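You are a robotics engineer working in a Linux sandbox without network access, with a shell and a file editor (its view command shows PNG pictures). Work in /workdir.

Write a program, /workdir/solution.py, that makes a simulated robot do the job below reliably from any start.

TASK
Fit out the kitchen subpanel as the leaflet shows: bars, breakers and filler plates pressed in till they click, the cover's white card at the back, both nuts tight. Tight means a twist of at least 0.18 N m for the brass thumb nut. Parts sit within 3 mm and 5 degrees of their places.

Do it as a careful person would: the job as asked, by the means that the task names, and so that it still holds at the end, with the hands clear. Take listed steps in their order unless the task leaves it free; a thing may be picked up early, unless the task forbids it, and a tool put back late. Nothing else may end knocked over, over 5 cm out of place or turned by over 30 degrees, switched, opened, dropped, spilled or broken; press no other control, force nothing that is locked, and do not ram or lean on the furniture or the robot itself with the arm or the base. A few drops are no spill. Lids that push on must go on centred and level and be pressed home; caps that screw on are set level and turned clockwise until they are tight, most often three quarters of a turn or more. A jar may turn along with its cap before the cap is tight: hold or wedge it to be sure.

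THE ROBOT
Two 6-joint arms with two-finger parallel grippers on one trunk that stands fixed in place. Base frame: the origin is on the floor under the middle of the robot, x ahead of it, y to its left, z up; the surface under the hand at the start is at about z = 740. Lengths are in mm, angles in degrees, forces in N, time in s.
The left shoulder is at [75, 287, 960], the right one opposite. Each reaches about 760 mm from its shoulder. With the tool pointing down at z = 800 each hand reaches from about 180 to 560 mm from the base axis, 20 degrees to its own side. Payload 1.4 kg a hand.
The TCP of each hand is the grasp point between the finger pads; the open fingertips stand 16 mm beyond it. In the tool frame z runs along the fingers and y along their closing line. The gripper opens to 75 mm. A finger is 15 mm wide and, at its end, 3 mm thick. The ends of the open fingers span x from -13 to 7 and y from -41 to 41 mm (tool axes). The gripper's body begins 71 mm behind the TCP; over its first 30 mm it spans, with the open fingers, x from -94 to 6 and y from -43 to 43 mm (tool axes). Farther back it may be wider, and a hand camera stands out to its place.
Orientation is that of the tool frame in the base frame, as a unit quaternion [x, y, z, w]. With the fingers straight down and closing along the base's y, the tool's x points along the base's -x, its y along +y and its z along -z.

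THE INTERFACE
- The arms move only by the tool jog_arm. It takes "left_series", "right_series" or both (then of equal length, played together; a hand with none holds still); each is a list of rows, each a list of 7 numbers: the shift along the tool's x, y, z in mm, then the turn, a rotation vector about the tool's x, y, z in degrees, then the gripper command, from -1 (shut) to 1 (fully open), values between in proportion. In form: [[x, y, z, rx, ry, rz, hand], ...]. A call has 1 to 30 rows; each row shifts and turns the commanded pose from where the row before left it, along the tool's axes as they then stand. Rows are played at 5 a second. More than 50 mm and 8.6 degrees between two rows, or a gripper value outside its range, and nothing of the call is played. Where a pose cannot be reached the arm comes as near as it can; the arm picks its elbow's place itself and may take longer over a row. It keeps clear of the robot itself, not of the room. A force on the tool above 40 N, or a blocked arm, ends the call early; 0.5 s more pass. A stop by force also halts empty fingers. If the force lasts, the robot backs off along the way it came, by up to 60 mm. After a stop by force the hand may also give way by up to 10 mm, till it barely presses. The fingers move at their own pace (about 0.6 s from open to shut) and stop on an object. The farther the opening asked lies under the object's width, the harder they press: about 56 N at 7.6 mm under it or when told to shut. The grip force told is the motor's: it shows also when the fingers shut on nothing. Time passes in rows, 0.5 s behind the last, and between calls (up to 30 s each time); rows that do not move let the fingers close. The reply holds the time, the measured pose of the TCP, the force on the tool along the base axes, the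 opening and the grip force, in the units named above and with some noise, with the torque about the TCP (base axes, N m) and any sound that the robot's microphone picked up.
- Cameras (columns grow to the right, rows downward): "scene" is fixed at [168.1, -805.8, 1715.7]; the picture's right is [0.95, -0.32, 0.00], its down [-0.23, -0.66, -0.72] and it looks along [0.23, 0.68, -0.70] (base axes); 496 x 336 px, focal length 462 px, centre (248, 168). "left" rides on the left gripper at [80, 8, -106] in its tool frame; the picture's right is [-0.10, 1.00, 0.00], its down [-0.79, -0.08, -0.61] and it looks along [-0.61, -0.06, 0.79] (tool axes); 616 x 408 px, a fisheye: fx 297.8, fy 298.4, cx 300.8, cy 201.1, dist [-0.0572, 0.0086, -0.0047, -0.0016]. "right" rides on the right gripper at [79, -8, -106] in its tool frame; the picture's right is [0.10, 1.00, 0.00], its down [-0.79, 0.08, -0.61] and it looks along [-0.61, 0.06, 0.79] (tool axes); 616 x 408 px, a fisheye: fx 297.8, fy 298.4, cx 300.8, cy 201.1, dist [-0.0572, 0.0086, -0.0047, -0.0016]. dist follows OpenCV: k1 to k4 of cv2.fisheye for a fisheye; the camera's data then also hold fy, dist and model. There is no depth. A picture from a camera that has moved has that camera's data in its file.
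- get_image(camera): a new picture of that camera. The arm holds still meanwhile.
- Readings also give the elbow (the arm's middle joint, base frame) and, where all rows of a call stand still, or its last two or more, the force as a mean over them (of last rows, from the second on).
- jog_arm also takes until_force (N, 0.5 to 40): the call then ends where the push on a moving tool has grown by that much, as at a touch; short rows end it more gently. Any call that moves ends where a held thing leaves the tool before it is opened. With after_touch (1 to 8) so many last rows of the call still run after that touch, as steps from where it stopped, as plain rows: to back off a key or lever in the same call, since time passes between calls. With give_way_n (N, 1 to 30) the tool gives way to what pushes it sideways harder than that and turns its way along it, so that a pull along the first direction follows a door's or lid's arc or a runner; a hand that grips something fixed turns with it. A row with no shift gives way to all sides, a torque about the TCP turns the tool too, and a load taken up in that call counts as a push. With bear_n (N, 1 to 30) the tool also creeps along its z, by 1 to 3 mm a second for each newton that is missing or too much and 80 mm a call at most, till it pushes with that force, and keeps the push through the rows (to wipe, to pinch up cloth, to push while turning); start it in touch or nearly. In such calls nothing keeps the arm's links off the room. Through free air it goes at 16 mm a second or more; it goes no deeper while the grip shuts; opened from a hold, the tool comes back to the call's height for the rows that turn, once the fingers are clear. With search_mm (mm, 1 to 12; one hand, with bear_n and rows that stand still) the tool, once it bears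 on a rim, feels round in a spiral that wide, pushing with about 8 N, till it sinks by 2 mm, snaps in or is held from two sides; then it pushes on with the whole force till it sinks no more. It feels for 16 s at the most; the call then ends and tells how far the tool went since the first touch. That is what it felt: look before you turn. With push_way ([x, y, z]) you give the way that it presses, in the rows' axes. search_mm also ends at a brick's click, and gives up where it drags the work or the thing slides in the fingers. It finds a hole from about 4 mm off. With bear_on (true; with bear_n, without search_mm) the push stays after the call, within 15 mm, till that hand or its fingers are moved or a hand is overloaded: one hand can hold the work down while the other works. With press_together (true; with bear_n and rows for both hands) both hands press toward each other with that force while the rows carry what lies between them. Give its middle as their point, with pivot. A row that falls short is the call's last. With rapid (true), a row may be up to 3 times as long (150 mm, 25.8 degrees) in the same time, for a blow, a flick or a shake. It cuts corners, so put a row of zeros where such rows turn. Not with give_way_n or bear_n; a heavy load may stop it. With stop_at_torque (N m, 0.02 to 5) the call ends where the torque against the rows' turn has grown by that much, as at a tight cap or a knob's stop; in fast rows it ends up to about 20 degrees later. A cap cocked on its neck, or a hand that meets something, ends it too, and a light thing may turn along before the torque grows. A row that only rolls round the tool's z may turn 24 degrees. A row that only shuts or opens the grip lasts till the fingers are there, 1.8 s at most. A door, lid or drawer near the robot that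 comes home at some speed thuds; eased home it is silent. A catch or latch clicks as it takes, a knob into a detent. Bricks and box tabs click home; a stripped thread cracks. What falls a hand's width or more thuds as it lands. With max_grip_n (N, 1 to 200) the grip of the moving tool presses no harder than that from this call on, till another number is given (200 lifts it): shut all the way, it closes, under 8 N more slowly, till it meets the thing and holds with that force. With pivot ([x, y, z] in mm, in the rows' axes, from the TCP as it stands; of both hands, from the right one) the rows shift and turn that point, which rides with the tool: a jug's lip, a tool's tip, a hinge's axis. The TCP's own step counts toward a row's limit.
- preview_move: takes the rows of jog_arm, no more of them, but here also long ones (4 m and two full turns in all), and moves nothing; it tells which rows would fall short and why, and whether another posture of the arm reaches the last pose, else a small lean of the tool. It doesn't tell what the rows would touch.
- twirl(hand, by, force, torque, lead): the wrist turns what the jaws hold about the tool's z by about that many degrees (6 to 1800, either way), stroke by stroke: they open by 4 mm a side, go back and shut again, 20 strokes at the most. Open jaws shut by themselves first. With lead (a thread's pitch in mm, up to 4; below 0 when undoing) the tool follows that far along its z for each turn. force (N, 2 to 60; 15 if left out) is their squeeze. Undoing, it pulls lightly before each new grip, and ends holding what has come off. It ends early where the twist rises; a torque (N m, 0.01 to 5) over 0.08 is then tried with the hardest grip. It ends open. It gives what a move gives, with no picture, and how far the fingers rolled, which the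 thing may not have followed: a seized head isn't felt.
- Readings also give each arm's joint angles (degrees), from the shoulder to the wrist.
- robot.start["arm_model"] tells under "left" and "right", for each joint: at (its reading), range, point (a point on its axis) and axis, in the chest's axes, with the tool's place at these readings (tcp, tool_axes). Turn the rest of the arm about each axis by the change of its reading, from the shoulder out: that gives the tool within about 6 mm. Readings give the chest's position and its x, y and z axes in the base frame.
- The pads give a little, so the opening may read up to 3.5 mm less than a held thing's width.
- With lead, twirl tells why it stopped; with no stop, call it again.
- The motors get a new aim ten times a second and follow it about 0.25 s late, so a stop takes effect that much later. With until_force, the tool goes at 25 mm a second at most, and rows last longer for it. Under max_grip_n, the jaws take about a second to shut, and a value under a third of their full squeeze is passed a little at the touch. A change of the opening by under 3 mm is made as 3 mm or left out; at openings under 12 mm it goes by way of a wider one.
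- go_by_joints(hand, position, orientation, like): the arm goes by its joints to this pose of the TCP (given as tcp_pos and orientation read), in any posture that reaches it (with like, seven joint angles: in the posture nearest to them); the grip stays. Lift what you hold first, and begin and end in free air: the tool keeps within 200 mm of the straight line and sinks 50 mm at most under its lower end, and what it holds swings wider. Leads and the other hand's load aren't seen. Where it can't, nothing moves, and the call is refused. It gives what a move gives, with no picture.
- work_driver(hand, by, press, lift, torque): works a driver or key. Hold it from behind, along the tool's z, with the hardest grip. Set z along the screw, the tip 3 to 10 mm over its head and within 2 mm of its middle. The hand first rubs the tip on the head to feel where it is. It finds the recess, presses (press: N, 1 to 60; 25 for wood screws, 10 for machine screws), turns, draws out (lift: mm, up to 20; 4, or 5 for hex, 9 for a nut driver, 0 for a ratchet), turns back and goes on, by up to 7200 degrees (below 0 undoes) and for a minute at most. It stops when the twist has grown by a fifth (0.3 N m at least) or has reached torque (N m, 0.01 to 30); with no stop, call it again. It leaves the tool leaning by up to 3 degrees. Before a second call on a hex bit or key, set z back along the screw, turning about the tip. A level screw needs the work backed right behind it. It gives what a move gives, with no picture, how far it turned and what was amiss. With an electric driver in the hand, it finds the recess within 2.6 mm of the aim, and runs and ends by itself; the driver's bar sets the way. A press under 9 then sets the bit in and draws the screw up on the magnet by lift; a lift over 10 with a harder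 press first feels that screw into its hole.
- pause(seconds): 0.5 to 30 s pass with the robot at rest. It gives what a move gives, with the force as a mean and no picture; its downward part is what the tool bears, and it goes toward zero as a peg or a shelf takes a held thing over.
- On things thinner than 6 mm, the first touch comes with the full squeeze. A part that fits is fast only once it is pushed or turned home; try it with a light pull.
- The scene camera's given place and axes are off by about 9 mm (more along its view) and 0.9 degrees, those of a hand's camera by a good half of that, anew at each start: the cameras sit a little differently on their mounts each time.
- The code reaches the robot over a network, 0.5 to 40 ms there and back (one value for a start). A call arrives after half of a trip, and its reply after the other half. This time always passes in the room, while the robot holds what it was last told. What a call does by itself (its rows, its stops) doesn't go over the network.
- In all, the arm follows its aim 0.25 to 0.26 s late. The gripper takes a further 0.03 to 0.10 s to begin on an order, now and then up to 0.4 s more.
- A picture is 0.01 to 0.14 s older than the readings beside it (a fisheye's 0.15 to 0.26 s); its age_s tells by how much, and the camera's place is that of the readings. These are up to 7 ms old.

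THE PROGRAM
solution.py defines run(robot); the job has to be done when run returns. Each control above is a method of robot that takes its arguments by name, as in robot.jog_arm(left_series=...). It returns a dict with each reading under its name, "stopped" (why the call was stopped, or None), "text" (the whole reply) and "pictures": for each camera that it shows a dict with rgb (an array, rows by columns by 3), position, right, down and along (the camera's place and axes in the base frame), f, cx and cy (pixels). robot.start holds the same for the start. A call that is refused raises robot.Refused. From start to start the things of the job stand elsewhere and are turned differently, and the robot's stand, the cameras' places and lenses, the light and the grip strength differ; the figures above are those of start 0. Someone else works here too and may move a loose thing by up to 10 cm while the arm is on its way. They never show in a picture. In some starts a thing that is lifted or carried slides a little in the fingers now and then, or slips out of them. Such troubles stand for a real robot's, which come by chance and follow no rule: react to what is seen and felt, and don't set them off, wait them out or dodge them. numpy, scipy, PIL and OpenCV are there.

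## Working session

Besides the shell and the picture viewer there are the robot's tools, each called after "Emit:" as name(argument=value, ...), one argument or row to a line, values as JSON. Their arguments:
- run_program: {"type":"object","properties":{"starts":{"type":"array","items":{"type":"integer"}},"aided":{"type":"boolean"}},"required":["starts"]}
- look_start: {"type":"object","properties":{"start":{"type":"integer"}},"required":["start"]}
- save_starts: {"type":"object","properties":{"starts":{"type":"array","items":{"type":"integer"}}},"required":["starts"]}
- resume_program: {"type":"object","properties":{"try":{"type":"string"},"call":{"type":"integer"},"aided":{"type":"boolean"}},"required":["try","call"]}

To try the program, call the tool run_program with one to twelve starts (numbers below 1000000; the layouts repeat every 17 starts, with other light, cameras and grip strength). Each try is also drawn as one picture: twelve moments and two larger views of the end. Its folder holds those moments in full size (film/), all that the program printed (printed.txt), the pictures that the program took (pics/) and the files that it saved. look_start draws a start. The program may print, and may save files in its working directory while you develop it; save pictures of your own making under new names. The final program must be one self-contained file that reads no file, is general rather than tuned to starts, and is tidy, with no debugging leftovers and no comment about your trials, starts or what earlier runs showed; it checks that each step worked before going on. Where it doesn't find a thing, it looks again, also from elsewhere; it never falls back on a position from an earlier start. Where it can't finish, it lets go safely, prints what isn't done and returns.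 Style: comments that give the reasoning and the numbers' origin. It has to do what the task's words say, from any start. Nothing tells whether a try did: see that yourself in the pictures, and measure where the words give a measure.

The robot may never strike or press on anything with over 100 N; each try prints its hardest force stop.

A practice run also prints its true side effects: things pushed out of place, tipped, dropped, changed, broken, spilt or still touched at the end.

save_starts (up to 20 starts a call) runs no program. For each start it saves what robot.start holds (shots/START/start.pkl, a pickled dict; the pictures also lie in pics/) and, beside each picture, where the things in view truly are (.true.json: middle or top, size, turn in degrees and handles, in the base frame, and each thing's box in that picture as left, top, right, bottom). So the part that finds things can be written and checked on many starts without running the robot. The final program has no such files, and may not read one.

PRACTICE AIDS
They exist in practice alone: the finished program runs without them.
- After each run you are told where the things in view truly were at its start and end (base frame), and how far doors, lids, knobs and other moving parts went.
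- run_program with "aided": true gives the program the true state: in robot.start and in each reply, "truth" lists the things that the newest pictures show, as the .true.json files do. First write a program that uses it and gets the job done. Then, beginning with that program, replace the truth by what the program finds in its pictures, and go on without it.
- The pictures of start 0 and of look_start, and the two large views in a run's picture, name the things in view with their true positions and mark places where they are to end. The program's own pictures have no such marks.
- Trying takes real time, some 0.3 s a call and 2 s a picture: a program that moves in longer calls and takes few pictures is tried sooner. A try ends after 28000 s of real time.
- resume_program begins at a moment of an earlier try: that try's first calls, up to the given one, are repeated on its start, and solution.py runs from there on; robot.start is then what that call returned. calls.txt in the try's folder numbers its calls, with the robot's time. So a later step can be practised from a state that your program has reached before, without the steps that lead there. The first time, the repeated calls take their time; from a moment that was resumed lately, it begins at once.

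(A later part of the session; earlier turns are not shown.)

```bash
cd /workdir; cat src/70_world.py
```

```text
# ---------------------------------------------------------------------------------------------
# The work place
# ---------------------------------------------------------------------------------------------


class Kind:
    """A sort of thing: its shape, the colour that gives it away, the turns onto its other stable faces,
    and the turns round its z that leave it the same."""

    def __init__(self, solids, key, tips=(), sameness=(0,)):
        self.shape, self.key, self.sameness = Shape(solids), key, turn(Z, sameness)
        self.rests = np.array([shift(z=-carry(tip, self.shape.corners)[:, Z].min()) @ tip for tip in (np.eye(4), *tips)])
        self.large = self.shape.radius > 100
        # Large things lie flat on the bench; small ones may lean on the carrier or on each other.
        self.slack = spread([20, 20, 0.5], [0.1, 0.1, 8]) if self.large else spread(4, 9)
        turns = turn(Z, [180]) if self.large else make_pose(Rotation.create_group("O").as_matrix(), np.zeros((24, 3)))
        self.turns = shift(*self.shape.middle) @ turns @ shift(*-self.shape.middle)

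    def alike(self, poses, other):
        """Which of the poses are within a quarter of its size and 25 degrees of another."""
        close = np.linalg.norm(carry(poses, self.shape.middle) - carry(other, self.shape.middle), axis=-1) < self.shape.radius / 2
        traces = np.einsum("...ij,kij->...k", poses[..., :3, :3], (other @ self.sameness)[:, :3, :3])
        return close & (traces.max(-1) > 1 + 2 * np.cos(np.radians(25)))


BREAKERS = {"red": RED, "blue": BLUE, "green": GREEN, "yellow": YELLOW, "black": BLACK}
KINDS = {
    "enclosure": Kind(enclosure_solids(), GREY),
    "cover": Kind(cover_solids(), WHITE),
    "leaflet": Kind(leaflet_solids(), WHITE),
    **{f"{name} breaker": Kind(breaker_solids(colour, 2 if colour == BLACK else 1), colour,
                               [*turn(Y, [90, -90]), *turn(X, [90, -90])]) for name, colour in BREAKERS.items()},
    "carrier": Kind(carrier_solids(), PLY),
    "neutral bar": Kind(bar_solids(WHITE, STEEL, 56), WHITE, turn(X, [90]), (0, 180)),
    "ground bar": Kind(bar_solids(GREEN, COPPER, 40), GREEN, turn(X, [90]), (0, 180)),
    "filler": Kind(filler_solids(), WHITE, turn(Y, [90, 180]), (0, 180)),
    "nut": Kind(nut_solids(), BRASS, turn(Y, [53, 90, 180]), np.arange(0, 360, 15)),  # at 53 it rests on collar and head
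}
COUNTS = {"red breaker": 2, "blue breaker": 2, "filler": 2, "nut": 2}


GOOD_MATCH = 0.45  # true poses match 0.6 to 0.8 of their edges, chance ones under 0.4
Trial = collections.namedtuple("Trial", "match size belief")


class World:
    """The arms and the things, kept up to date from the pictures."""

    def __init__(self, robot):
        self.robot, self.belief = robot, Belief()
        self.arms = {side: Arm(robot, side, self.belief) for side in SIDES}
        self.things = [Thing(self.belief, name, kind) for name, kind in KINDS.items() for _ in range(COUNTS.get(name, 1))]
        self.lost, self.view = set(self.things), None  # things that have to be looked for; the latest picture
        self.enclosure, self.cover, self.carrier = (self.named(name)[0] for name in ("enclosure", "cover", "carrier"))

    @property
    def panel(self):
        """The enclosure; once the cover is on and hides it, the cover stands for both."""
        return self.enclosure.root

    def named(self, name):
        return [thing for thing in self.things if thing.name.endswith(name)]

    def known(self, but=None):
        """The things that have been seen, though some may have been moved since."""
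        return [thing for thing in self.things if thing.local is not None and thing is not but]

    def found(self, but=None):
        return [thing for thing in self.known(but) if thing.root not in self.lost]

    def evidence(self, thing, views):
        return [Evidence(view, [other for other in self.found(thing) if other.root is not thing], thing.kind) for view in views]

    def fit(self, view, thing, pose, cover):
        camera = inverse(view.pose)
        others = [Body(other.shape, camera @ other.pose) for other in self.known(thing)
                  if other.root not in self.lost or other.root is thing]
        return Fit(view, Body(thing.shape, camera @ pose), others + view.fingers(), cover + spread(0.1, 0.05))

    def take_in(self, view, things=None):
        """Correct the belief by all things that the view shows, the largest in the picture first."""
        view.arm.recall(view.read)
        fits, camera = {}, view.pose[:3, 3]
        for thing in sorted(things or self.found(), key=lambda t: np.linalg.norm(t.middle - camera) / t.shape.radius):
            self.belief.loosen(thing, spread(0.05, np.degrees(0.05 / thing.shape.radius)))  # the models' own error
            cover, distance = self.belief.doubt(thing.rows_from(view.arm)), np.linalg.norm(thing.middle - camera)
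            starts = [(thing.pose, cover)]
            if thing.kind.large and np.sqrt(np.trace(cover[:3, :3])) > distance / 60:
                # With over 5 px of doubt an edge may be taken for its neighbour, so the colours have a say too.
                climbed = climb(self.evidence(thing, [view]), thing.shape, thing.pose, 2 * cover, 1200, 140, 12)
                narrow = np.linalg.inv(np.linalg.inv(cover) + np.linalg.inv(spread(4, 1.5)))
                starts += [(climbed, cover), (climbed, narrow), (thing.pose, narrow)]
            fit, pose = max(((self.fit(view, thing, *start), start[0]) for start in starts), key=lambda pair: pair[0].match)
            fits[thing], start = fit, step_of(inverse(thing.pose) @ pose, thing.shape.middle)
            if fit.size > 12 and fit.match > (0.5 if len(starts) > 1 else 0.38) and fit.surprise < 60:
                self.belief.update(thing.rows_from(view.arm), fit.information, fit.pull + fit.information @ start)
        return fits

    def take_bearings(self, view):
        """After a long move the camera may be so far off that one edge is taken for the next. All things at once tell."""
        about, camera = view.pose[:3, 3], inverse(view.pose)
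        bodies = {thing: Body(thing.shape, camera @ thing.pose) for thing in self.found()}
        rows = self.enclosure.twist_rows(about) - view.arm.twist_rows(about)
        if np.trace(self.belief.doubt(rows)[:3, :3]) < 1:
            return
        edges = {thing: Edges(view, body, [other for other in bodies.values() if other is not body] + view.fingers(), 120)
                 for thing, body in bodies.items() if thing.root.parent is None}
        edges = {thing: some for thing, some in edges.items() if len(some.trust)}
        if sum(some.trust.sum() for some in edges.values()) > 40:
            jacobian = np.vstack([some.jacobian @ np.linalg.inv(thing.twist_map(about)) for thing, some in edges.items()])
            trust, scans = np.hstack([some.trust for some in edges.values()]), [some.scan(24) for some in edges.values()]
            step = search_step(jacobian, trust, scans[0][0], np.vstack([scan[1] for scan in scans]), 3 * self.belief.doubt(rows))
            information = jacobian.T @ (jacobian * trust[:, None]) * 4 / trust.sum()  # it counts as four points good to a pixel
            self.belief.update(rows, information, information @ step)

    def glance(self, arm):
        """Take a picture in; gives the fit of each thing."""
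        view, held = arm.picture(), arm.held
        self.view = view
        self.take_bearings(view)
        if held:
            # Every picture shows a held part from the same side and so has the same small bias, which must not add up.
            if held.as_gripped is not None:
                held.put(held.as_gripped, arm, held.sliding(0.9))
            if self.follow(held):
                held.as_gripped = None
        fits = self.take_in(view)
        if held and held.as_gripped is None:
            held.as_gripped = held.local
        return fits

    def look(self, arm, reach=280):
        """Glance. Of the things within reach, follow those that have shifted and note those that are gone."""
        before, fits = self.belief.snapshot(), self.glance(arm)
        resting = [fit for thing, fit in fits.items() if thing.root.parent is None]
        if sum(fit.size * (fit.match - 0.4) for fit in resting) < -2:
            # When nothing fits, the camera is at fault: the arm still swayed, or it is farther off than usual.
            self.belief.restore(before)
            arm.wait(3)
            arm.doubt_more()
            fits = self.glance(arm)
        view = self.view
        for thing in self.known():
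            if thing.parent is None and np.linalg.norm(thing.middle - view.pose[:3, 3]) < reach + thing.shape.radius / 2:
                fit = fits.get(thing) or self.fit(view, thing, thing.pose, thing.sliding(0.5))
                if fit.size > 20 and fit.match < 0.45 and self.follow(thing):
                    fit = fits[thing] = self.take_in(view, [thing])[thing]
                if fit.size > 20 and fit.match < (0.15 if thing.kind.key == PLY else 0.3):  # plywood on wood hardly shows
                    self.lost.add(thing)
                elif fit.size > 20 and fit.match > 0.55:
                    self.lost.discard(thing)
        return fits

    def follow(self, thing):
        """Adopt a pose some mm away if that matches the latest picture clearly better."""
        tight, wide = (self.fit(self.view, thing, thing.pose, thing.sliding(mm)) for mm in (0.8, 4))
        if wide.match < max(tight.match + 0.08 + 4 / (wide.size + 1), 0.5) or wide.size < tight.size / 2:
            return False
        thing.correct(wide.step)
        self.belief.loosen(thing, thing.sliding(2))
        return True

    def trial(self, thing, pose, views, wide):
        """Suppose a thing to be at a pose and take in the views: how well its edges match, and the belief after that."""
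        before, present = self.belief.snapshot(), [(arm, arm.read) for arm in self.arms.values()]
        thing.put(pose if thing.parent is None else inverse(thing.parent.pose) @ pose, thing.parent, wide)
        fits = [self.take_in(view, [thing])[thing] for view in views]
        for arm, read in present:
            arm.recall(read)
        after = self.belief.snapshot()
        self.belief.restore(before)
        size = sum(fit.size for fit in fits)
        return Trial(sum(fit.match * fit.size for fit in fits) / (size + 20), size, after)

    def choose(self, thing, options, views, wide):
        """Adopt the pose whose edges match best, with some regard for its colours' gain, if it matches well enough."""
        trials = [self.trial(thing, pose, views, wide) for pose, _ in options]
        most = max(gain for _, gain in options)
        merits = [trial.match + gain / most + 0.04 * (pose[Z, Z] > 0.95) for trial, (pose, gain) in zip(trials, options)]
        best = trials[np.argmax(merits)]
        if most <= 0 or best.match < GOOD_MATCH:
            return False
        self.belief.restore(best.belief)
        self.lost.discard(thing)
        self.settle(thing)
        return True

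    def settle(self, thing):
        """If a small thing seems to lie flat on the bench or the carrier's board, then it does so exactly."""
        doubt = np.diag(self.belief.doubt(thing.twist_rows(thing.middle))) ** 0.5
        for rest, floor in itertools.product(thing.kind.rests, (TABLE, TABLE + BOARD) if thing.parent is None else ()):
            up, height = rest[Z, :3], floor + carry(rest, thing.shape.middle)[Z]
            lean = np.abs(thing.pose[:2, :3] @ up) / (3 * doubt[[4, 3]] + 1.3 / thing.shape.radius)
            if lean.max() < 1 and thing.pose[Z, :3] @ up > 0 and abs(height - thing.middle[Z]) < 3 * doubt[Z] + 2:
                return thing.lay(up, height)

    def locate(self, thing, views, floors=(TABLE, TABLE + BOARD)):
        """Find a thing anywhere in these views."""
        kind, evidence = thing.kind, self.evidence(thing, views)
        if kind.large:
            floors = [TABLE + RIM * (thing is self.panel is self.cover)]
        poses = guesses(evidence, kind, floors)
        for _ in range(3):
            if not len(poses):
                break
            options = candidates(evidence, kind, poses)
            if kind.large and thing.local is not None:  # it looks much the same either way round, but a shove doesn't turn it so
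                options = [(pose if pose[:3, X] @ thing.pose[:3, X] > 0 else pose @ kind.turns[0], gain) for pose, gain in options]
            near = [piece.view for piece in nearest_views(evidence, kind.shape, options[0][0], 7)]
            if self.choose(thing, options, near, kind.slack / 4):
                return True
            middle = carry(options[0][0], kind.shape.middle)
            poses = poses[np.linalg.norm(carry(poses, kind.shape.middle) - middle, axis=1) > kind.shape.radius]
        return False

    def reconsider(self, thing):
        """Seen from close by, is it perhaps turned otherwise than was thought? Edges and colours must both say so."""
        kind, pose, views = thing.kind, thing.pose, [self.view]
        evidence = self.evidence(thing, views)
        options = candidates(evidence, kind, np.array([pose, *pose @ kind.turns]))
        gain = ranked(evidence, kind.shape, [pose], 1200)[1][0]
        kept = self.trial(thing, pose, views, thing.sliding(0.8) + spread(0.3, 0.3))
        rivals = [self.trial(thing, rival, views, kind.slack / 16) for rival, more in options
                  if more > gain + abs(gain) / 10 and (kept.match < GOOD_MATCH or not kind.alike(rival, pose))]
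        best = max(rivals, key=lambda trial: trial.match, default=kept)
        if best.match > max(kept.match + 0.05, GOOD_MATCH) and best.size > kept.size / 2:
            self.belief.restore(best.belief)
            self.lost.discard(thing)

    def locate_first(self, views):
        """Find the enclosure while the cameras may still be 5 degrees off, so that no two views agree on its place."""
        thing, options = self.enclosure, []
        for view in views:
            evidence = self.evidence(thing, [view])
            poses = guesses(evidence, thing.kind, [TABLE])
            if len(poses):
                options.append((*candidates(evidence, thing.kind, poses)[0], view))
        trials, doubts = [], self.belief.cover.copy()
        for pose, _, first in sorted(options, key=lambda option: -option[1])[:3]:
            views = sorted(views, key=lambda view: np.abs(view.angles - first.angles).sum() + 999 * (view.arm is not first.arm))
            trials.append((self.trial(thing, pose, views, 2 * thing.kind.slack), views))
        best, views = max(trials, key=lambda pair: pair[0].match)
        # Once more from the best estimates but with the first doubts, so that no early mistake lingers.
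        self.belief.restore((doubts, best.belief[1]))
        best = self.trial(thing, shift(*thing.pose[:2, 3], TABLE) @ turn(Z, heading(thing.pose[:3, X])), views, 2 * thing.kind.slack)
        if best.match > GOOD_MATCH:
            self.belief.restore(best.belief)
            self.lost.discard(thing)

    def locate_carrier(self, views):
        """The carrier is hardly told from the bench by colour, but the breakers that stand on it mark its cells."""
        standing = [thing.pose for thing in self.named("breaker") if thing not in self.lost and thing.pose[Z, Z] > 0.97]
        options = []
        for pose, cell, way in itertools.product(standing, CELLS, (90, -90)):
            pose = shift(*pose[:2, 3], TABLE) @ turn(Z, heading(pose[:3, X]) + way) @ shift(*-cell)
            apart = np.linalg.norm(carry(inverse(pose), np.array(standing)[:, :3, 3])[:, None, :2] - CELLS, axis=2)
            options.append((pose, 20 + np.exp(-((apart.min(1) / 8) ** 2)).sum()))
        options.sort(key=lambda option: -option[1])
        options = [(pose, gain) for k, (pose, gain) in enumerate(options)
                   if gain > options[0][1] - 1.2 and all(gap(pose, other)[0] > 15 for other, _ in options[:k])]
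        return bool(options) and self.choose(self.carrier, options[:8], views, spread([5, 5, 0.3], [0.05, 0.05, 1.5]))
```

```bash
cd /workdir; cat src/80_plan.py
```

```text
# ---------------------------------------------------------------------------------------------
# Free space
# ---------------------------------------------------------------------------------------------


@functools.cache
def skin(shape, count=300):
    """Points on a shape's edges and faces."""
    return np.float32(np.vstack([shape.points, Dots(shape, count).points]))


def finger_points(tools, openings):
    """For each pose of the tool, points on both fingers at each of its openings."""
    aside = np.float32(tools[:, None, None, :3, Y] * openings[:, :, None, None] / 2)
    points = [carry(np.float32(tools), skin(FINGERS[sign], 80))[:, None] + sign * aside for sign in (-1, 1)]
    return np.concatenate(points, 1).reshape(len(tools), -1, 3)


class Terrain:
    """The height of the highest thing on each square mm. What is clear of it can be lifted straight up."""

    CORNER, SIZE = np.array([-120, -950]), (1100, 1900)
    TIGHT, ROOMY, WIDE = 1, 4, 10  # margins, mm: the least for fingers, what they should have, and that for all else

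    def __init__(self, bodies):
        self.heights = np.full(self.SIZE, TABLE, np.float32)
        for body in [*bodies, Body(SHOULDER_PLATE, np.eye(4))]:
            self.stamp(body.shape, body.pose)
        self.widened = {margin: cv2.dilate(self.heights, np.uint8(np.hypot(*np.indices([2 * margin + 1] * 2) - margin) < margin + 0.5))
                        for margin in (self.TIGHT, self.ROOMY, self.WIDE)}

    def stamp(self, shape, pose):
        for planes, corners in zip(np.split(shape.planes @ inverse(pose), shape.first_plane[1:]), shape.solids):
            rows, columns = (slice(cells.min(), cells.max() + 1) for cells in self.cells(carry(pose, corners)))
            x, y = (cells + corner for cells, corner in zip(np.ogrid[rows, columns], self.CORNER))
            tops, bottoms = [], []
            for a, b, c, d in planes:
                (bottoms if c < 0 else tops).append(-(a * x + b * y + d) / np.copysign(abs(c) + 1e-9, c + 0.0))
            top, patch = np.min(tops, 0), self.heights[rows, columns]
            np.maximum(patch, top, out=patch, where=top > np.max(bottoms, 0))

    def cells(self, points):
        return tuple(np.clip((points[..., k] + np.float32(0.5 - self.CORNER[k])).astype(np.int32), 0, self.SIZE[k] - 1) for k in (X, Y))

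    def clearance(self, points, margin):
        """The least height of each set of points over whatever is within the margin of them."""
        return (points[..., Z] - self.widened[margin][self.cells(points)]).min(-1)

    def crowding(self, tools, widths, openings, least=1.0):
        """A cost for each grasp: none where the hand has room to close, infinite where it would strike something."""
        cost = np.where(self.clearance(carry(np.float32(tools), skin(PALM, 500)), self.WIDE) > 3 * least, 0, np.inf)
        for some in np.array_split(np.flatnonzero(cost == 0), len(tools) // 100 + 1):
            if len(some):
                points = finger_points(tools[some], np.linspace(widths[some], openings[some], 3).T)
                cost[some] = np.select([self.clearance(points, margin) > least for margin in (self.ROOMY, self.TIGHT)], [0, 0.25], np.inf)
        return cost


# ---------------------------------------------------------------------------------------------
# Grasps
# ---------------------------------------------------------------------------------------------

ACROSS = {X: turn(Z, 90), Y: np.eye(4), Z: turn(X, 90)}  # turns that lay the tool's closing line along an axis
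GAPE = 14.0  # the fingers come down this much wider than the part: twice their error of aim, and as much again
PAD = np.array([(x, 0, z) for z in np.arange(14.5, -8, -1.5) for x in np.arange(5.2, 0.89 * z - 18.2, -1.5)])


def handles(name):
    """Where a part has two parallel faces: closing line, width, points between them, finger depths, and a cost."""
    if name.endswith("breaker"):
        sides, width = [(0, 0, 50), (0, 0, 28), (0, -24, 28), (0, 24, 28)], 36.6 if name == "black breaker" else 17.6
        return [(ACROSS[Y], 41.8, [(-4, 0, 51), (0, 0, 51), (4, 0, 51), (0, 0, 53)], (2.5, 5), 0),
                (ACROSS[X], width, sides, (8,), 0),
                (ACROSS[Z], 57.6, [(0, -9, 28.8)], (3, 6), 0.4),
                (ACROSS[Z], 44.2, [(x, y, 22) for x in {0, round(width / 2 - 8.8), round(8.8 - width / 2)} for y in (-31, 31)], (3, 6), 0.2)]
    if name.endswith("bar"):
        end = KINDS[name].shape.high[X] - 17  # of the metal block
        along = np.array([0, -1, 1]) * (end - 10)
        return [(ACROSS[Y], 15.8, [(x, 0, 7) for x in along], (1, 4.5), 0),
                (ACROSS[Y], 12.2, [(x, 0, 17) for x in along], (0, 2.5), 0.3),
                (ACROSS[Z], 22, [(x, 0, 11) for x in along], (1, 4.5), 0.1),
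                *[(ACROSS[X], 2 * end, [(0, 0, 17.5)], (0, 3), 0.1)] * int(2 * end + GAPE < 75)]
    if name == "filler":
        return [(ACROSS[Y], 48.8, [(0, 0, 11)], (0, 2, 6), 0), (ACROSS[X], 17.6, [(0, 0, 11)], (2, 6), 0),
                (ACROSS[Z], 15, [(0, 0, 7.5)], (2, 6), 0.1)]
    if name == "nut":
        return [*[(turn(Z, angle), 25.2, [(0, 0, 11)], (2.5, 6), 0) for angle in range(0, 180, 15)],
                (ACROSS[Z], 16, [(0, 0, 8)], (6,), 0.1)]
    # The cover hangs from one knob. Only pads that close along its length bear its weight's torque without creeping.
    return [(turn(Z, 90 + angle), 21.2, [(-120, 0, 14), (120, 0, 14)], (7, 9.5), abs(angle) / 100) for angle in range(-20, 21, 10)]


Grasps = collections.namedtuple("Grasps", "pose width cost family")  # arrays; the tool's pose is in the part's frame


def distances(shape, points):
    """Like shape.distance for any array of points, but quick, since it gives 2 mm for all that are farther off."""
    near = ((points > shape.low - 2) & (points < shape.high + 2)).all(-1)
    result = np.full(near.shape, 2.0)
    result[near] = shape.distance(points[near])
    return result


def pad_area(shape, tools, widths):
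    """The lesser of the areas (square mm) in which the two pads meet the shape when they are that far apart."""
    pads = [carry(tools @ shift(y=sign * widths / 2), PAD) for sign in (-1, 1)]
    return np.sum(distances(shape, np.array(pads)) < 0.6, -1).min(0) * 1.5**2


@functools.cache
def grasps(name):
    """Every 10 degrees round each closing line, both ways round, where the pads meet the part and nothing else does."""
    shape, found = KINDS[name].shape, []
    for family, (across, width, aims, depths, cost) in enumerate(handles(name)):
        for aim, depth in itertools.product(aims, depths):
            tools = shift(*aim) @ across @ turn(Y, np.arange(0, 360, 10).repeat(2)) @ turn(Z, 36 * [0, 180]) @ shift(z=depth - FINGER_TIP)
            hand = np.hstack([finger_points(tools, np.full((len(tools), 1), width + 3.2)), carry(np.float32(tools), skin(PALM, 500))])
            area, lever = pad_area(shape, tools, width), np.linalg.norm(aim - shape.middle)
            found += [(tools[k], width, cost + 20 / area[k] + lever / 80, family)
                      for k in np.flatnonzero((distances(shape, hand).min(1) > 1.4) & (area > 30))]
    return Grasps(*map(np.array, zip(*found)))


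# ---------------------------------------------------------------------------------------------
# Routes: a part may have to be set down and taken anew, to change hands or to be turned
# ---------------------------------------------------------------------------------------------

# grasp is how the part will sit in the hand, approach how the hand comes to it; they differ if it is taken askew.
Hop = collections.namedtuple("Hop", "arm grasp approach width opening family target final")
STEEPEST = -0.33  # no tool leans farther than 70 degrees: its body would be on the bench


def strain(arm, tools, rise=0, least=2.0):
    """A cost for each pose of the tool: it grows with the tool's lean, toward the joints' limits and as the elbow straightens."""
    cost = np.full(len(tools), np.inf)
    near = np.flatnonzero((tools[:, Z, Z] < STEEPEST) & (np.linalg.norm(tools[:, :2, 3] - arm.base[:2, 3], axis=1) < 750))
    angles = np.array([arm.motor_angles(shift(z=height) @ tools[near]) for height in {0, rise}])
    room, bend = joint_room(angles).min(0), angles[..., 2].min(0) - STRETCHED
    cost[near] = 1 + tools[near, Z, Z] + 0.6 * np.exp(-np.abs(room) / 4) + 1.5 * np.exp(-((bend / 13) ** 2))
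    cost[near[room < least]] = np.inf
    return cost


class Router:
    """Finds the cheapest chain of hops from where a part is to one of its goals.

    costs[place, arm, grasp] is the price of that arm holding the part so at that place. Place 0 is
    where it is now, then come the goals, then spots to set it down. A hop keeps its arm and grasp.
    """

    def __init__(self, world, thing, failures):
        self.world, self.thing, self.arms = world, thing, list(world.arms.values())
        self.terrain, self.grasps, self.least = Terrain(world.known(thing)), grasps(thing.name), 1.0
        self.held = thing.parent in self.arms
        if self.held:  # its present grasp comes last; that is measured, so it needs less of a margin
            present = inverse(thing.local), thing.parent.opening + 0.6, 0, -1
            self.grasps = Grasps(*(np.append(column, [value], 0) for column, value in zip(self.grasps, present)))
            self.least = 0.2
        self.prices = 1 + self.grasps.cost + 0.7 * np.array([[failures[arm, k] for k in self.grasps.family] for arm in self.arms])
        self.openings = np.minimum(self.grasps.width + GAPE, 75)
        self.regrasp = self.held and failures[thing.parent, -1] > 0

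    def costs_at(self, place, rise=0):
        tools = place @ self.grasps.pose
        costs = np.array([strain(arm, tools, rise, 1 + self.least) for arm in self.arms])
        some = np.flatnonzero(costs.min(0) < np.inf)
        costs[:, some] += self.terrain.crowding(tools[some], self.grasps.width[some], self.openings[some], self.least)
        return costs

    def costs_to_fit(self, goal, rise):
        """At its seat the hand's lean counts double, and the camera should see the part over the walls."""
        sight = carry(goal @ self.grasps.pose, np.linspace(self.arms[0].mount[:3, 3] * (1, 0, 1), (12, 0, -8), 40))
        costs = 2 * self.costs_at(goal, rise) + 0.3 * (self.terrain.clearance(sight, Terrain.TIGHT) < 0)
        costs[:, -1] += np.inf if self.regrasp else 0
        return costs

    def askew(self, costs, approaches, openings):
        """Closing fingers pull a light part round to themselves. So where a grasp can't be had, try approaches near it."""
        thing, random, count = self.thing, np.random.default_rng(0), 60000
        grasp = random.choice(np.flatnonzero((thing.pose @ self.grasps.pose)[:, Z, Z] < 0.3), count)
        skew = 50 * random.uniform(0, 1, count)
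        steps = np.c_[random.uniform(-3, 3, (count, 3)), unit(random.normal(0, (1, 0.3, 1), (count, 3))) * np.radians(skew)[:, None]]
        tries, widths = self.grasps.pose[grasp] @ nudge(steps, (0, 0, 10)), self.grasps.width[grasp]
        gapes = np.minimum(widths + GAPE + 0.4 * skew, 75)
        own = Terrain([thing])
        for number, arm in enumerate(self.arms):
            price = strain(arm, thing.pose @ tries, 15) + 0.4 + skew / 12
            some = np.flatnonzero((price < np.inf) & (costs[number, grasp] == np.inf))[:4000]
            area = pad_area(thing.shape, tries[some], widths[some] / 2)
            price[some] += 40 / (area + 1)
            some = some[area > 35]
            for terrain, closed in ((self.terrain, widths), (own, gapes)):
                price[some] += terrain.crowding(thing.pose @ tries[some], closed[some], gapes[some])
                some = some[price[some] < np.inf]
            for k in some[np.argsort(-price[some])]:
                costs[number, grasp[k]], approaches[number, grasp[k]], openings[number, grasp[k]] = price[k], tries[k], gapes[k]

    def spots(self, rest):
        """Poses on flat, free ground amid the job's things (there is bench there for sure), and a cost for each."""
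        world, shape, terrain, random = self.world, self.thing.shape, self.terrain, np.random.default_rng(0)
        hull = ConvexHull(np.vstack([carry(other.pose, other.shape.corners)[:, :2] for other in world.known()
                                     if other in (world.enclosure, world.cover, world.carrier)]))
        middles = random.uniform(hull.min_bound, hull.max_bound, (4000, 2))
        middles = middles[(middles @ hull.equations[:, :2].T + hull.equations[:, 2]).max(1) < -10 - shape.radius / 4]
        floors = terrain.heights[terrain.cells(middles)]
        spots = shift(*middles.T, floors) @ turn(Z, random.uniform(0, 360, len(middles))) @ shift(*-carry(rest, shape.middle)[:2]) @ rest
        points = skin(shape)[:: len(skin(shape)) // 300]
        foot = carry(np.float32(spots), points[carry(rest, points)[:, Z] < 0.5])
        highest = TABLE + 4 + (RIM if rest[Z, Z] > 0.9 else BOARD)  # what lies on its side might roll off the panel
        spots = spots[(np.abs(terrain.heights[terrain.cells(foot)] - floors[:, None]).max(1) < 0.7) & (floors < highest)]
        points = carry(np.float32(spots), points)
        cost = np.select([terrain.clearance(points, margin) > -0.7 for margin in (terrain.WIDE, terrain.ROOMY)], [0, 0.3], np.inf)
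        cost += np.linalg.norm(carry(spots, shape.middle) - self.thing.middle, axis=1) / 2000 + 0.2 * (rest[Z, Z] < 0.9)
        return spots[cost < np.inf][:900], cost[cost < np.inf][:900]

    def rough_costs(self, spots, wanted):
        """Costs at spots that all have the part the same way up, as if there were nothing but flat ground."""
        costs = np.full((len(spots), *wanted.shape), np.inf, np.float32)
        for number, arm in enumerate(self.arms if len(spots) else ()):
            tools, ground = spots[0] @ self.grasps.pose, carry(spots[0], self.thing.shape.corners)[:, Z].min()
            corners = [carry(tools @ shift(y=sign * self.openings / 2), FINGERS[sign].corners) for sign in (-1, 1)]
            lowest = np.hstack([*corners, carry(tools, PALM.corners) - 2 * self.least])[..., Z].min(1)
            some = np.flatnonzero(wanted[number] & (tools[:, Z, Z] < STEEPEST) & (lowest > ground + self.least))
            for few in np.array_split(some, len(some) // 40 + 1):
                tools = spots[:, None] @ self.grasps.pose[few]
                costs[:, number, few] = strain(arm, tools.reshape(-1, 4, 4)).reshape(tools.shape[:2])
        return costs

    def cheapest(self, start, goals, ends, stops, wanted):
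        """Price, first way (arm and grasp) and first target of the best chain, and whether that is a goal."""
        places = np.vstack([[self.thing.pose], goals, *[spots for spots, _ in stops]])
        costs = np.vstack([np.float32([start, *ends]), *[self.rough_costs(spots, wanted) for spots, _ in stops]]).reshape(len(places), -1)
        fees = np.float32(np.hstack([np.zeros(1 + len(goals)), *[fee for _, fee in stops]]))
        ways = np.flatnonzero(costs.min(0) < np.inf)
        costs, prices, unchecked = costs[:, ways], np.float32(self.prices.ravel()[ways]), set(range(1 + len(goals), len(places)))
        while len(ways):
            to_go = np.full(len(places), np.inf, np.float32)
            to_go[1:1 + len(goals)] = 0
            for _ in range(4):
                live = np.flatnonzero(to_go[1:] < np.inf) + 1
                onward = (costs[live] + to_go[live, None]).min(0) + prices
                to_go = np.minimum(to_go, (costs + onward).min(1) + fees)
            if to_go[0] == np.inf:
                break
            chain, place = [], 0
            while to_go[place] > 0:
                way = (costs[place] + onward).argmin()
                place = (costs[1:, way] + to_go[1:]).argmin() + 1
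                chain.append((np.unravel_index(ways[way], start.shape), place))
            doubtful = unchecked & {place for _, place in chain}
            if not doubtful:
                return to_go[0], chain[0][0], places[chain[0][1]], len(chain) == 1
            for place in doubtful:  # the hand's room is looked at only along promising chains
                costs[place] = np.maximum(costs[place], self.costs_at(places[place]).ravel()[ways])
            unchecked -= doubtful
        return np.inf, None, None, False

    def first_hop(self, goals, rise):
        """Tries the direct way first, then one stop, then more, and only then a grasp askew."""
        thing, ends = self.thing, np.array([self.costs_to_fit(goal, rise) for goal in goals])
        if not np.isfinite(ends).any():
            return None
        start = np.full(self.prices.shape, np.inf) if self.held else self.costs_at(thing.pose, 15)
        if self.held:
            start[self.arms.index(thing.parent), -1] = 0
        approaches, openings = np.array([self.grasps.pose] * 2), np.array([self.openings] * 2)
        rests, stops = (thing.kind.rests[:, None] @ thing.kind.sameness).reshape(-1, 4, 4), []
        for scope, enough in enumerate((3, 5.5, 8, np.inf)):
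            if scope == 1:  # it is set down upright, or lying as it does now
                stops = [self.spots(rests[k]) for k in {0, (rests[:, Z, :3] @ thing.pose[Z, :3]).round(3).argmax()}]
            if scope == 3 and not self.held and not thing.kind.large:
                self.askew(start, approaches, openings)
            wanted = (np.minimum(start, ends.min(0)) < np.inf) | (scope > 1)
            price, way, target, final = self.cheapest(start, goals, ends, stops, wanted)
            if price < enough:
                grasp, width, _, family = (column[way[1]] for column in self.grasps)
                return Hop(self.arms[way[0]], grasp, approaches[way], width, openings[way], family, target, final)
        return None

    def righting_hop(self):
        """The long bar, if on its side, offers no faces by which to stand it up: a finger would be under it.
        It is let go with one edge on the ground, 26 degrees short of upright, and falls the rest of the way."""
        spots = self.spots(np.eye(4))[0][:150]
        leans = [shift(y=8 * k, z=1) @ turn(X, -26 * k) @ shift(y=-8 * k) for k in (-1, 1)]
        hop = self.first_hop(np.vstack([spots @ lean for lean in leans]), 0) if len(spots) else None
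        return hop and hop._replace(final=False)
```

```bash
cd /workdir; cat src/85_handle.py
```

```text
# ---------------------------------------------------------------------------------------------
# Moving about, looking for things, taking and leaving them
# ---------------------------------------------------------------------------------------------

CRUISE = 850.0  # the lowest point of hand and load travels this high; the tallest parts stand up to 822
# The left hand's views of the bench, mirrored for the right: heading and distance from the shoulder, roll, lean.
SURVEY = [(-45, 330, 0, 5), (-35, 370, 80, 20), (-20, 420, 0, -20), (-10, 300, 0, 5), (-15, 370, -80, 20),
          (20, 370, 80, 20), (30, 330, 0, 5)]


def posture(arm, direction, distance, roll=0, lean=0, height=0):
    side = SIDES[arm.side]
    return arm.base @ turn(Z, side * direction) @ shift(distance, 0, height) @ turn(Z, side * roll) @ turn(Y, lean) @ DOWN


class Handler(World):
    def __init__(self, robot):
        super().__init__(robot)
        self.active = set(self.arms.values())  # the arms that are not parked
        self.sought = set()  # lost things that have been looked for in vain

    # ----- free moves

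    def raised(self, arm, tool):
        return arm.drawn_in(shift(z=max(CRUISE - carry(tool, arm.outline())[:, Z].min(), 0)) @ tool)

    def rise(self, arm):
        top = self.raised(arm, arm.pose)
        lift = top[Z, 3] - arm.pose[Z, 3]
        if lift > 12:
            arm.follow([shift(z=0.4 * lift) @ arm.pose, top])

    def swing(self, arm, tool):
        """Go up, and over to above this pose, by the first of ever wider detours that is clear."""
        self.rise(arm)
        terrain, outline = Terrain([thing for thing in self.known() if thing.root is not arm.held]), arm.outline()[::3]
        ends, routes = [arm.pose, self.raised(arm, tool)], []
        for up, back in ((0, 0), (50, 0), (40, 70), (100, 70), (60, 140), (60, -60)):
            vias = [shift(*back * unit(arm.base[:2, 3] - end[:2, 3]), up) @ end for end in ends if up]
            angles = arm.swing_angles(vias + ends[1:], 25 if arm.held is self.cover else 44)
            clear = terrain.clearance(carry(arm.rough_poses(angles), outline), terrain.WIDE)
            routes.append((min(clear.min() - min(clear[0], clear[-1], 20) + 5, 0), angles))
            if routes[-1][0] == 0:
                break
        path = tool_pose(arm.base, max(routes, key=lambda route: route[0])[1])
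        arm.play([*path[1:], *4 * [path[-1]]])  # after a long swing the arm needs a second to settle

    def park(self, arm):
        if arm in self.active:
            self.swing(arm, posture(arm, 30, 260))
            self.active.discard(arm)

    def travel(self, arm, tool):
        for other in self.active - {arm}:
            self.park(other)
        self.active.add(arm)
        self.swing(arm, tool)

    # ----- finding things

    def tour(self, arm, scatter=0.0):
        views, random = [], np.random.default_rng(round(10 * scatter))
        for values in SURVEY[:: -1 if arm not in self.active else 1]:
            self.travel(arm, posture(arm, *values + scatter * random.uniform(-1, 1, 4) * (10, 30, 25, 10), -40 * scatter))
            views.append(arm.picture())
        return views

    def survey(self):
        """Look over the whole bench with both hands, and again from other places while anything is missing."""
        for scatter in (0, 0.7, 1):
            views = []
            for arm in self.arms.values():
                if not arm.held:
                    views += self.tour(arm, scatter)
                    if arm.mount is arm.given_mount:
                        arm.find_mount(views[-4:])
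            if self.enclosure.local is None:
                self.locate_first(views)
            for thing in self.things:
                if thing in self.lost and self.enclosure.local is not None:
                    self.find_in(thing, views)
            if not self.lost - {self.carrier, *self.named("leaflet")} and (scatter or not self.lost):
                break
        self.sought = set(self.lost)

    def find_in(self, thing, views):
        if thing is self.carrier and self.locate_carrier(views):
            return True
        floors = (0, BOARD) if thing.local is None else (0, BOARD, BOARD, RIM)  # what was dropped may lie on the panel
        return self.locate(thing, views, TABLE + np.array(floors))

    def views_of(self, point):
        """Three views of a place from about 300 mm. A loaded hand keeps its bearing, so as not to swing the load."""
        arm, views = self.nearest_arm(point), []
        out = point - arm.base[:3, 3]
        if arm.held:
            tools = [turn(Z, angle) @ inverse(arm.base) @ self.raised(arm, arm.pose) for angle in (0, 10, -10)]
            tools = [shift(z=50) @ arm.base @ tool for tool in tools]
        else:
            lean = np.clip((np.linalg.norm(out[:2]) - 480) / 7, 0, 30)
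            tools = turn(Z, heading(out)) @ turn(Y, -lean) @ turn(Z, [-60, 0, 60]) @ DOWN
            tools = shift(*point[:2], TABLE) @ tools @ shift(40, 0, -180)
        for tool in tools:
            self.travel(arm, tool)
            self.look(arm, 400)
            views.append(self.view)
        return views

    def nearest_arm(self, point):
        return min(self.arms.values(), key=lambda arm: (not arm.held, np.linalg.norm(point - arm.base[:3, 3])))

    def recover(self):
        """Find what has newly been lost: near where it was last, else anywhere on the bench."""
        self.sought &= self.lost
        for thing in self.known():
            if thing in self.lost - self.sought:
                views = self.views_of(thing.middle)
                for other in self.known():
                    if other in self.lost:
                        self.find_in(other, views)
        if self.lost - self.sought - {self.carrier, *self.named("leaflet")}:
            self.survey()
        self.sought = set(self.lost)

    def check(self, arm, needed):
        """Look, and give up the present step if the thing that it needs has been moved."""
        self.look(arm)
        if needed in self.lost:
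            raise Setback(f"the {needed.name} isn't where it was")

    # ----- taking and leaving

    def descend(self, arm, tool, clear, needed=None):
        """From above down to the pose that the function gives for a height of 0. The aim is mended where all is clear."""
        for height in clear + np.array([8, 4, 0]):
            arm.line(tool(height))
            self.check(arm, needed)
            if np.linalg.norm((arm.pose - tool(height))[:2, 3]) < 3:
                break
        arm.line(tool(5))
        arm.line(tool(0))
        if arm.home_in(tool(0), 1.6, 2) > 5:
            raise Setback("the hand didn't get down")

    def take(self, thing, hop):
        """Pick the thing up. Gives False, with nothing touched, if a close look shows that the plan has to change."""
        arm, planned = hop.arm, thing.pose
        self.rise(arm)
        arm.set_opening(hop.opening, wait=False)
        self.travel(arm, planned @ hop.approach)
        self.belief.loosen(thing, thing.sliding(1.0))
        self.look(arm)
        if not thing.kind.large:
            self.reconsider(thing)
            self.settle(thing)
        if self.lost - self.sought or np.greater(gap(planned @ hop.approach, thing.pose @ hop.approach), (6, 8)).any():
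            return False
        depth = carry(thing.pose, thing.shape.corners)[:, Z].max() - carry(thing.pose @ hop.approach, (0, 0, FINGER_TIP))[Z]
        self.descend(arm, lambda height: shift(z=height) @ thing.pose @ hop.approach, depth + 6, thing)
        # Closing, the pads centre the part and lay it along them; in their own plane it stays as it was.
        step = step_of(inverse(arm.pose) @ thing.pose @ hop.grasp, (0, 0, 10)) * (1, 0, 1, 0, 1, 0)
        skew = gap(hop.grasp, hop.approach)[1]
        arm.set_opening(0)
        width = arm.opening
        if width < 4 or abs(width + 0.3 - hop.width) > 3.5 + skew:
            self.belief.loosen(thing, thing.sliding(3))
            arm.set_opening(hop.opening)
            raise Setback(f"the fingers closed to {width:.0f} mm on the {thing.name}, not {hop.width:.0f}")
        arm.held, arm.taken_at, thing.as_gripped = thing, arm.pose, None
        thing.put(nudge(step, (0, 0, 10)) @ inverse(hop.grasp), arm, spread(skew / 6, skew / 4))
        self.belief.loosen(thing, thing.sliding(2 if thing.kind.large else 0.9))
        self.rise(arm)
        self.look(arm)
        if skew > 5 or self.fit(self.view, thing, thing.pose, thing.sliding(0.5)).match < 0.35:
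            self.reconsider(thing)
            thing.as_gripped = thing.local
        return True

    def let_go(self, arm, parent=None):
        thing, arm.held = arm.held, None
        thing.hand_over(parent, spread(1, np.degrees(1.5 / thing.shape.radius)))
        arm.set_opening(arm.opening + GAPE)

    def set_down(self, arm, spot):
        thing = arm.held
        self.travel(arm, spot @ inverse(thing.local))
        self.look(arm)
        self.descend(arm, lambda height: shift(z=height - 1) @ spot @ inverse(thing.local), 16)
        self.let_go(arm)
        arm.line(arm.pose @ shift(z=-20))
        self.rise(arm)
        self.look(arm)
        if thing in self.lost and not thing.kind.large:
            self.reconsider(thing)
        self.settle(thing)

    def put_back(self, arm):
        """Leave the held part where it was taken. Should it have turned in the hand, the soft arm gives way."""
        self.travel(arm, arm.taken_at)
        arm.line(shift(z=25) @ arm.taken_at)
        arm.follow([shift(z=-2) @ arm.taken_at], 6)
        arm.press(0)
        self.lost.add(arm.held)
        self.let_go(arm)
        self.rise(arm)
```

```bash
cd /workdir; cat src/90_job.py
```

```text
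# ---------------------------------------------------------------------------------------------
# The job
# ---------------------------------------------------------------------------------------------

# A part's place in the enclosure's frame, and heights over it (mm): where the part is clear of its
# neighbours, where it is 4 mm clear of its own pins, stab or studs, and where it rests once it has found them.
Seat = collections.namedtuple("Seat", "name pose clear hover rests clicks")
COVER_TOP = RIM + 2.5
BREAKER_SLOTS = {1.5: "black", 3: "red", 4: "red", 5: "yellow", 7: "blue", 8: "green", 9: "blue"}  # as the leaflet shows
FILLER_SLOTS = (6, 10)
NUT_RESTS = 5.5  # height at which a nut meets its stud's thread, whose pitch is 1 mm


def leaflet_steps(way):
    """The seats, step by step; way (1 or -1) is the direction in which the row of breakers grows."""
    def slot(number, height):
        return shift((number - 5.5) * SLOT_PITCH, 0, height)

    return [
        [Seat("neutral bar", shift(0, 66, 4), 26, 12, 1.3, True), Seat("ground bar", shift(0, -66, 4), 26, 12, 1.3, True)],
        [Seat(BREAKER_SLOTS[number] + " breaker", slot(number, 8.5), 72, 13, 1.3, True)
         for number in sorted(BREAKER_SLOTS)[::way]],
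        [Seat("cover", shift(z=RIM), 34, 20, 0, False)],
        [Seat("nut", shift(*k * STUD, COVER_TOP), 31, 17, NUT_RESTS, False) for k in (-1, 1)],
        [Seat("filler", slot(number, COVER_TOP - 7), 32, 18, 1.3, True) for number in FILLER_SLOTS],
    ]


class Fitter(Handler):
    def offset(self, thing, place):
        """How far a part's middle is to the side of and above where it would be at a place in the enclosure."""
        off = carry(inverse(self.enclosure.pose) @ thing.pose, thing.shape.middle) - carry(place, thing.shape.middle)
        return np.linalg.norm(off[:2]), off[Z]

    def over(self, arm, place, height, aside=0):
        """The tool's pose that holds the part so high over its place."""
        return self.enclosure.pose @ shift(aside, 0, height) @ place @ inverse(arm.held.local)

    def line_up(self, arm, place, hover):
        """Come down in stairs, correcting at each: friction lets a small move land true only while the arm keeps sinking."""
        for slack in np.linspace(1.2, 2.0, 7):  # mm and degrees; the parts' lead-ins take 2 mm
            height = self.offset(arm.held, place)[1]
            if height < hover + 1:
                height = hover + 22
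                arm.line(self.over(arm, place, height))
            height = np.clip(height - 4, hover - 1, hover + 9)
            arm.line(self.over(arm, place, height))
            self.check(arm, self.panel)
            if self.offset(arm.held, place)[0] < slack and gap(arm.pose, self.over(arm, place, height))[1] < slack + 0.3:
                return

    def insert(self, arm, seat, place):
        """Set the held part on its seat. A light push lets its lead-in find the way; only then comes the firm one."""
        thing, hover = arm.held, seat.hover
        # Breakers stand 1.4 mm apart. One comes down 4 mm away from its neighbour; between two, it is lined up over them.
        apart = [other.local[X, 3] - place[X, 3] for other in self.named("breaker") if other.parent is self.enclosure]
        sides = [np.sign(x) for x in apart if abs(x) < 30 and seat.name.endswith("breaker")]
        aside, hover = -4 * sum(sides), 62 if len(sides) == 2 else seat.hover
        self.travel(arm, self.over(arm, place, seat.clear, aside))
        self.check(arm, self.panel)
        arm.line(self.over(arm, place, seat.clear, aside))
        self.check(arm, self.panel)
        if aside:
            arm.home_in(self.over(arm, place, seat.clear - 4, aside), 2.5, 1)
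            arm.line(self.over(arm, place, hover + 12, aside))
            self.check(arm, self.panel)
        arm.clicked = False
        # What is seen may be a millimetre off, so further tries aim a little to each side.
        for x, y in ((0, 0), (0, 0), (1.3, 0), (-1.3, 0), (0, 1.3), (0, -1.3)):
            aim = shift(x, y) @ place
            self.line_up(arm, aim, hover)
            arm.follow([self.over(arm, aim, seat.rests - 10)], 8)  # 10 mm too deep makes a push of about 4 N
            self.belief.loosen(self.panel, self.panel.sliding(0.3))
            self.check(arm, self.panel)
            aside, height = self.offset(thing, place)
            for force in (24, 31) if seat.clicks and aside < 3 and height < seat.rests + 6 else (0,):  # clips take up to 25 N
                arm.press(0 if arm.clicked else force)
                self.belief.loosen(self.panel, self.panel.sliding(force / 30))
                if arm.clicked:
                    break
            if arm.clicked if seat.clicks else aside < 3 and height < seat.rests + 4:
                return self.leave_seated(arm, seat, place)
            arm.line(shift(z=hover + 18 - height) @ arm.pose)
        return False

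    def leave_seated(self, arm, seat, place):
        """Let go and look. A click vouches for a part; any other counts as loose again unless it is seen to sit."""
        thing = arm.held
        self.let_go(arm, self.enclosure)
        place = place @ shift(z=0 if seat.clicks else seat.rests)
        thing.put(place, self.enclosure, spread(0.4, np.degrees(0.5 / thing.shape.radius)))
        arm.line(shift(z=30) @ arm.pose)
        self.rise(arm)
        fit = self.look(arm)[thing]
        if not seat.clicks and fit.size > 20 and fit.match < 0.35:
            thing.hand_over(None, thing.sliding(3))
            self.lost.add(thing)
        return True

    def longest_stroke(self, nut):
        """The arm, and the tool's poses round a nut (in the enclosure's frame), that turn it the farthest clockwise."""
        terrain, yaws, options = Terrain(self.known(nut)), np.arange(360, 0, -7.5), []
        table = grasps("nut")
        for grasp in table.pose[(table.family == 0) & (table.pose[:, Z, Z] < -0.6)]:
            tools = shift(*nut.local[:2, 3], COVER_TOP) @ turn(Z, yaws) @ grasp
            free = terrain.crowding(self.enclosure.pose @ tools, np.full(len(yaws), 25.2), np.full(len(yaws), 25.2 + GAPE), 3) < np.inf
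            for arm in self.arms.values():
                fine = free & (strain(arm, self.enclosure.pose @ tools, NUT_RESTS, 2.5) < np.inf)
                runs = np.cumprod([np.roll(fine, -k) for k in range(len(yaws) - 1)], 0).sum(0)
                options.append((runs.max() + 10 * -grasp[Z, Z] - grasp[Z, 3] / 3, arm, np.roll(tools, -runs.argmax(), 0)[:runs.max()]))
        _, arm, tools = max(options, key=lambda option: option[0] if len(option[2]) > 3 else -99)
        if len(tools) <= 3:
            raise Setback("a stud is out of reach")
        return arm, tools[:28]

    def tighten(self, nut):
        """Turn it stroke by stroke till it is down on the cover and the twist has grown to 0.3 N m."""
        arm, stroke = self.longest_stroke(nut)

        def tools(lift=0):
            return list(self.enclosure.pose @ shift(z=lift + max(nut.local[Z, 3] - COVER_TOP, 0)) @ stroke)

        self.rise(arm)
        arm.set_opening(25 + GAPE, wait=False)
        self.travel(arm, tools()[0])
        self.check(arm, self.panel)
        self.descend(arm, lambda height: tools(height)[0], 18, self.panel)
        stops = 0
        for _ in range(int(3600 / (7.5 * (len(stroke) - 1))) + 4):  # six turns bring it down; ten are allowed
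            arm.set_opening(0)
            if abs(arm.opening - 24.7) > 3:
                arm.set_opening(25 + GAPE)
                raise Setback("the fingers didn't close on the nut as expected")
            stops = 0 if arm.follow(tools()[1:], may_stop=True, stop_at_torque=0.3) else stops + 1
            arm.set_opening(25 + GAPE)
            reached = np.argmin([gap(arm.pose, tool)[1] for tool in tools()])
            nut.local = shift(z=-min(7.5 * reached / 360, max(nut.local[Z, 3] - COVER_TOP, 0))) @ nut.local
            self.belief.loosen(nut, spread([0, 0, 0.3], 0))
            self.belief.loosen(self.panel, self.panel.sliding(0.5))
            self.check(arm, self.panel)
            # One stop may be a snag. Tight is what stops the next stroke too, within its first 60 degrees.
            if stops > 1 and reached <= 8 and nut.local[Z, 3] < COVER_TOP + 2:
                return
            arm.follow(tools()[reached::-1])
            arm.home_in(tools()[0], 2, 1)
        raise Setback("the nut doesn't get tight")

    def next_hop(self, thing, seat, failures):
        router = Router(self, thing, failures)
        hop = router.first_hop(self.enclosure.pose @ seat.pose @ thing.kind.sameness, seat.clear - 14)
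        if hop is None and thing.name.endswith("bar") and thing.pose[Z, Z] < 0.5:
            hop = router.righting_hop()
        return hop

    def advance(self, thing, seat, hop, failures):
        """Do the next half of a hop: take the part, or bring it. A grasp that fails gets dearer for the next plan."""
        arm = hop.arm
        if thing.parent is None:
            failures[arm, hop.family] += 1
            failures[arm, hop.family] -= 1 if not self.take(thing, hop) else 0.7
            failures[arm, -1] = 0
        elif hop.final:
            places = seat.pose @ thing.kind.sameness
            if not self.insert(arm, seat, min(places, key=lambda place: gap(self.enclosure.pose @ place, hop.target)[1])):
                failures[arm, -1] = 1
                raise Setback("it doesn't go home")
        else:
            self.set_down(arm, hop.target)

    def choose_part(self, seat, failures):
        """The part for a seat, with its next hop: the one in hand, else the nearest loose one that can be brought."""
        held = [arm.held for arm in self.arms.values() if arm.held]
        loose = [thing for thing in self.named(seat.name) if thing.parent is None and thing not in self.lost]
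        for thing in held or sorted(loose, key=lambda thing: np.linalg.norm(thing.middle - self.enclosure.middle)):
            if hop := self.next_hop(thing, seat, failures):
                return thing, hop
        for thing in held:
            self.put_back(thing.parent)
        for thing in () if held else loose:  # perhaps it was misjudged from afar
            self.lost.add(thing)
            self.find_in(thing, self.views_of(thing.middle))
        if not loose + held:
            self.survey()
        raise Setback("no way to bring it to its place")

    def install(self, seat, patience):
        """Tells whether the seat got its part within so many setbacks."""
        failures, thing = collections.Counter(), None
        for _ in range(30):
            try:
                if self.panel in self.lost or not any(arm.held for arm in self.arms.values()):
                    self.recover()
                if self.panel in self.lost:
                    self.sought.discard(self.panel)
                    patience -= 3
                    raise Setback("the panel isn't found")
                if thing is None or thing.parent is not self.enclosure:
                    thing, hop = self.choose_part(seat, failures)
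                    self.advance(thing, seat, hop, failures)
                if thing.parent is self.enclosure:
                    if seat.name == "nut":
                        self.tighten(thing)
                    if seat.name == "cover":
                        thing.hand_over(None, 0)
                        self.enclosure.hand_over(thing, 0)
                    return True
            except Setback as setback:
                print(f"{seat.name}: {setback}")
                self.note_drops()
                patience -= 1
                if patience < 0:
                    break
        self.empty_hands()
        return False

    def note_drops(self):
        for arm in self.arms.values():
            if arm.held and arm.opening < 4:
                self.lost.add(arm.held)
                self.let_go(arm)

    def empty_hands(self):
        for arm in self.arms.values():
            for _ in range(3):
                try:
                    if arm.held:
                        self.put_back(arm)
                except Setback:
                    self.note_drops()

    def work(self):
        """Gives the seats that are left empty. Within a step the order is free, so a part that is hemmed in may wait."""
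        self.survey()
        if self.enclosure in self.lost:
            return sum(leaflet_steps(1), [])
        outward = self.enclosure.middle - self.nearest_arm(self.enclosure.middle).base[:3, 3]
        steps = leaflet_steps(1 if outward[:2] @ self.enclosure.pose[:2, X] > 0 else -1)
        while steps:
            for patience in (3, 6):
                steps[0] = [seat for seat in steps[0] if not self.install(seat, patience)]
            if steps[0]:
                break
            steps.pop(0)
        return sum(steps, [])


def run(robot):
    fitter = Fitter(robot)
    missing = fitter.work()
    for arm in fitter.arms.values():
        fitter.park(arm)
    print("Not done: " + ", ".join(seat.name for seat in missing) if missing else "The subpanel is fitted out.")
```

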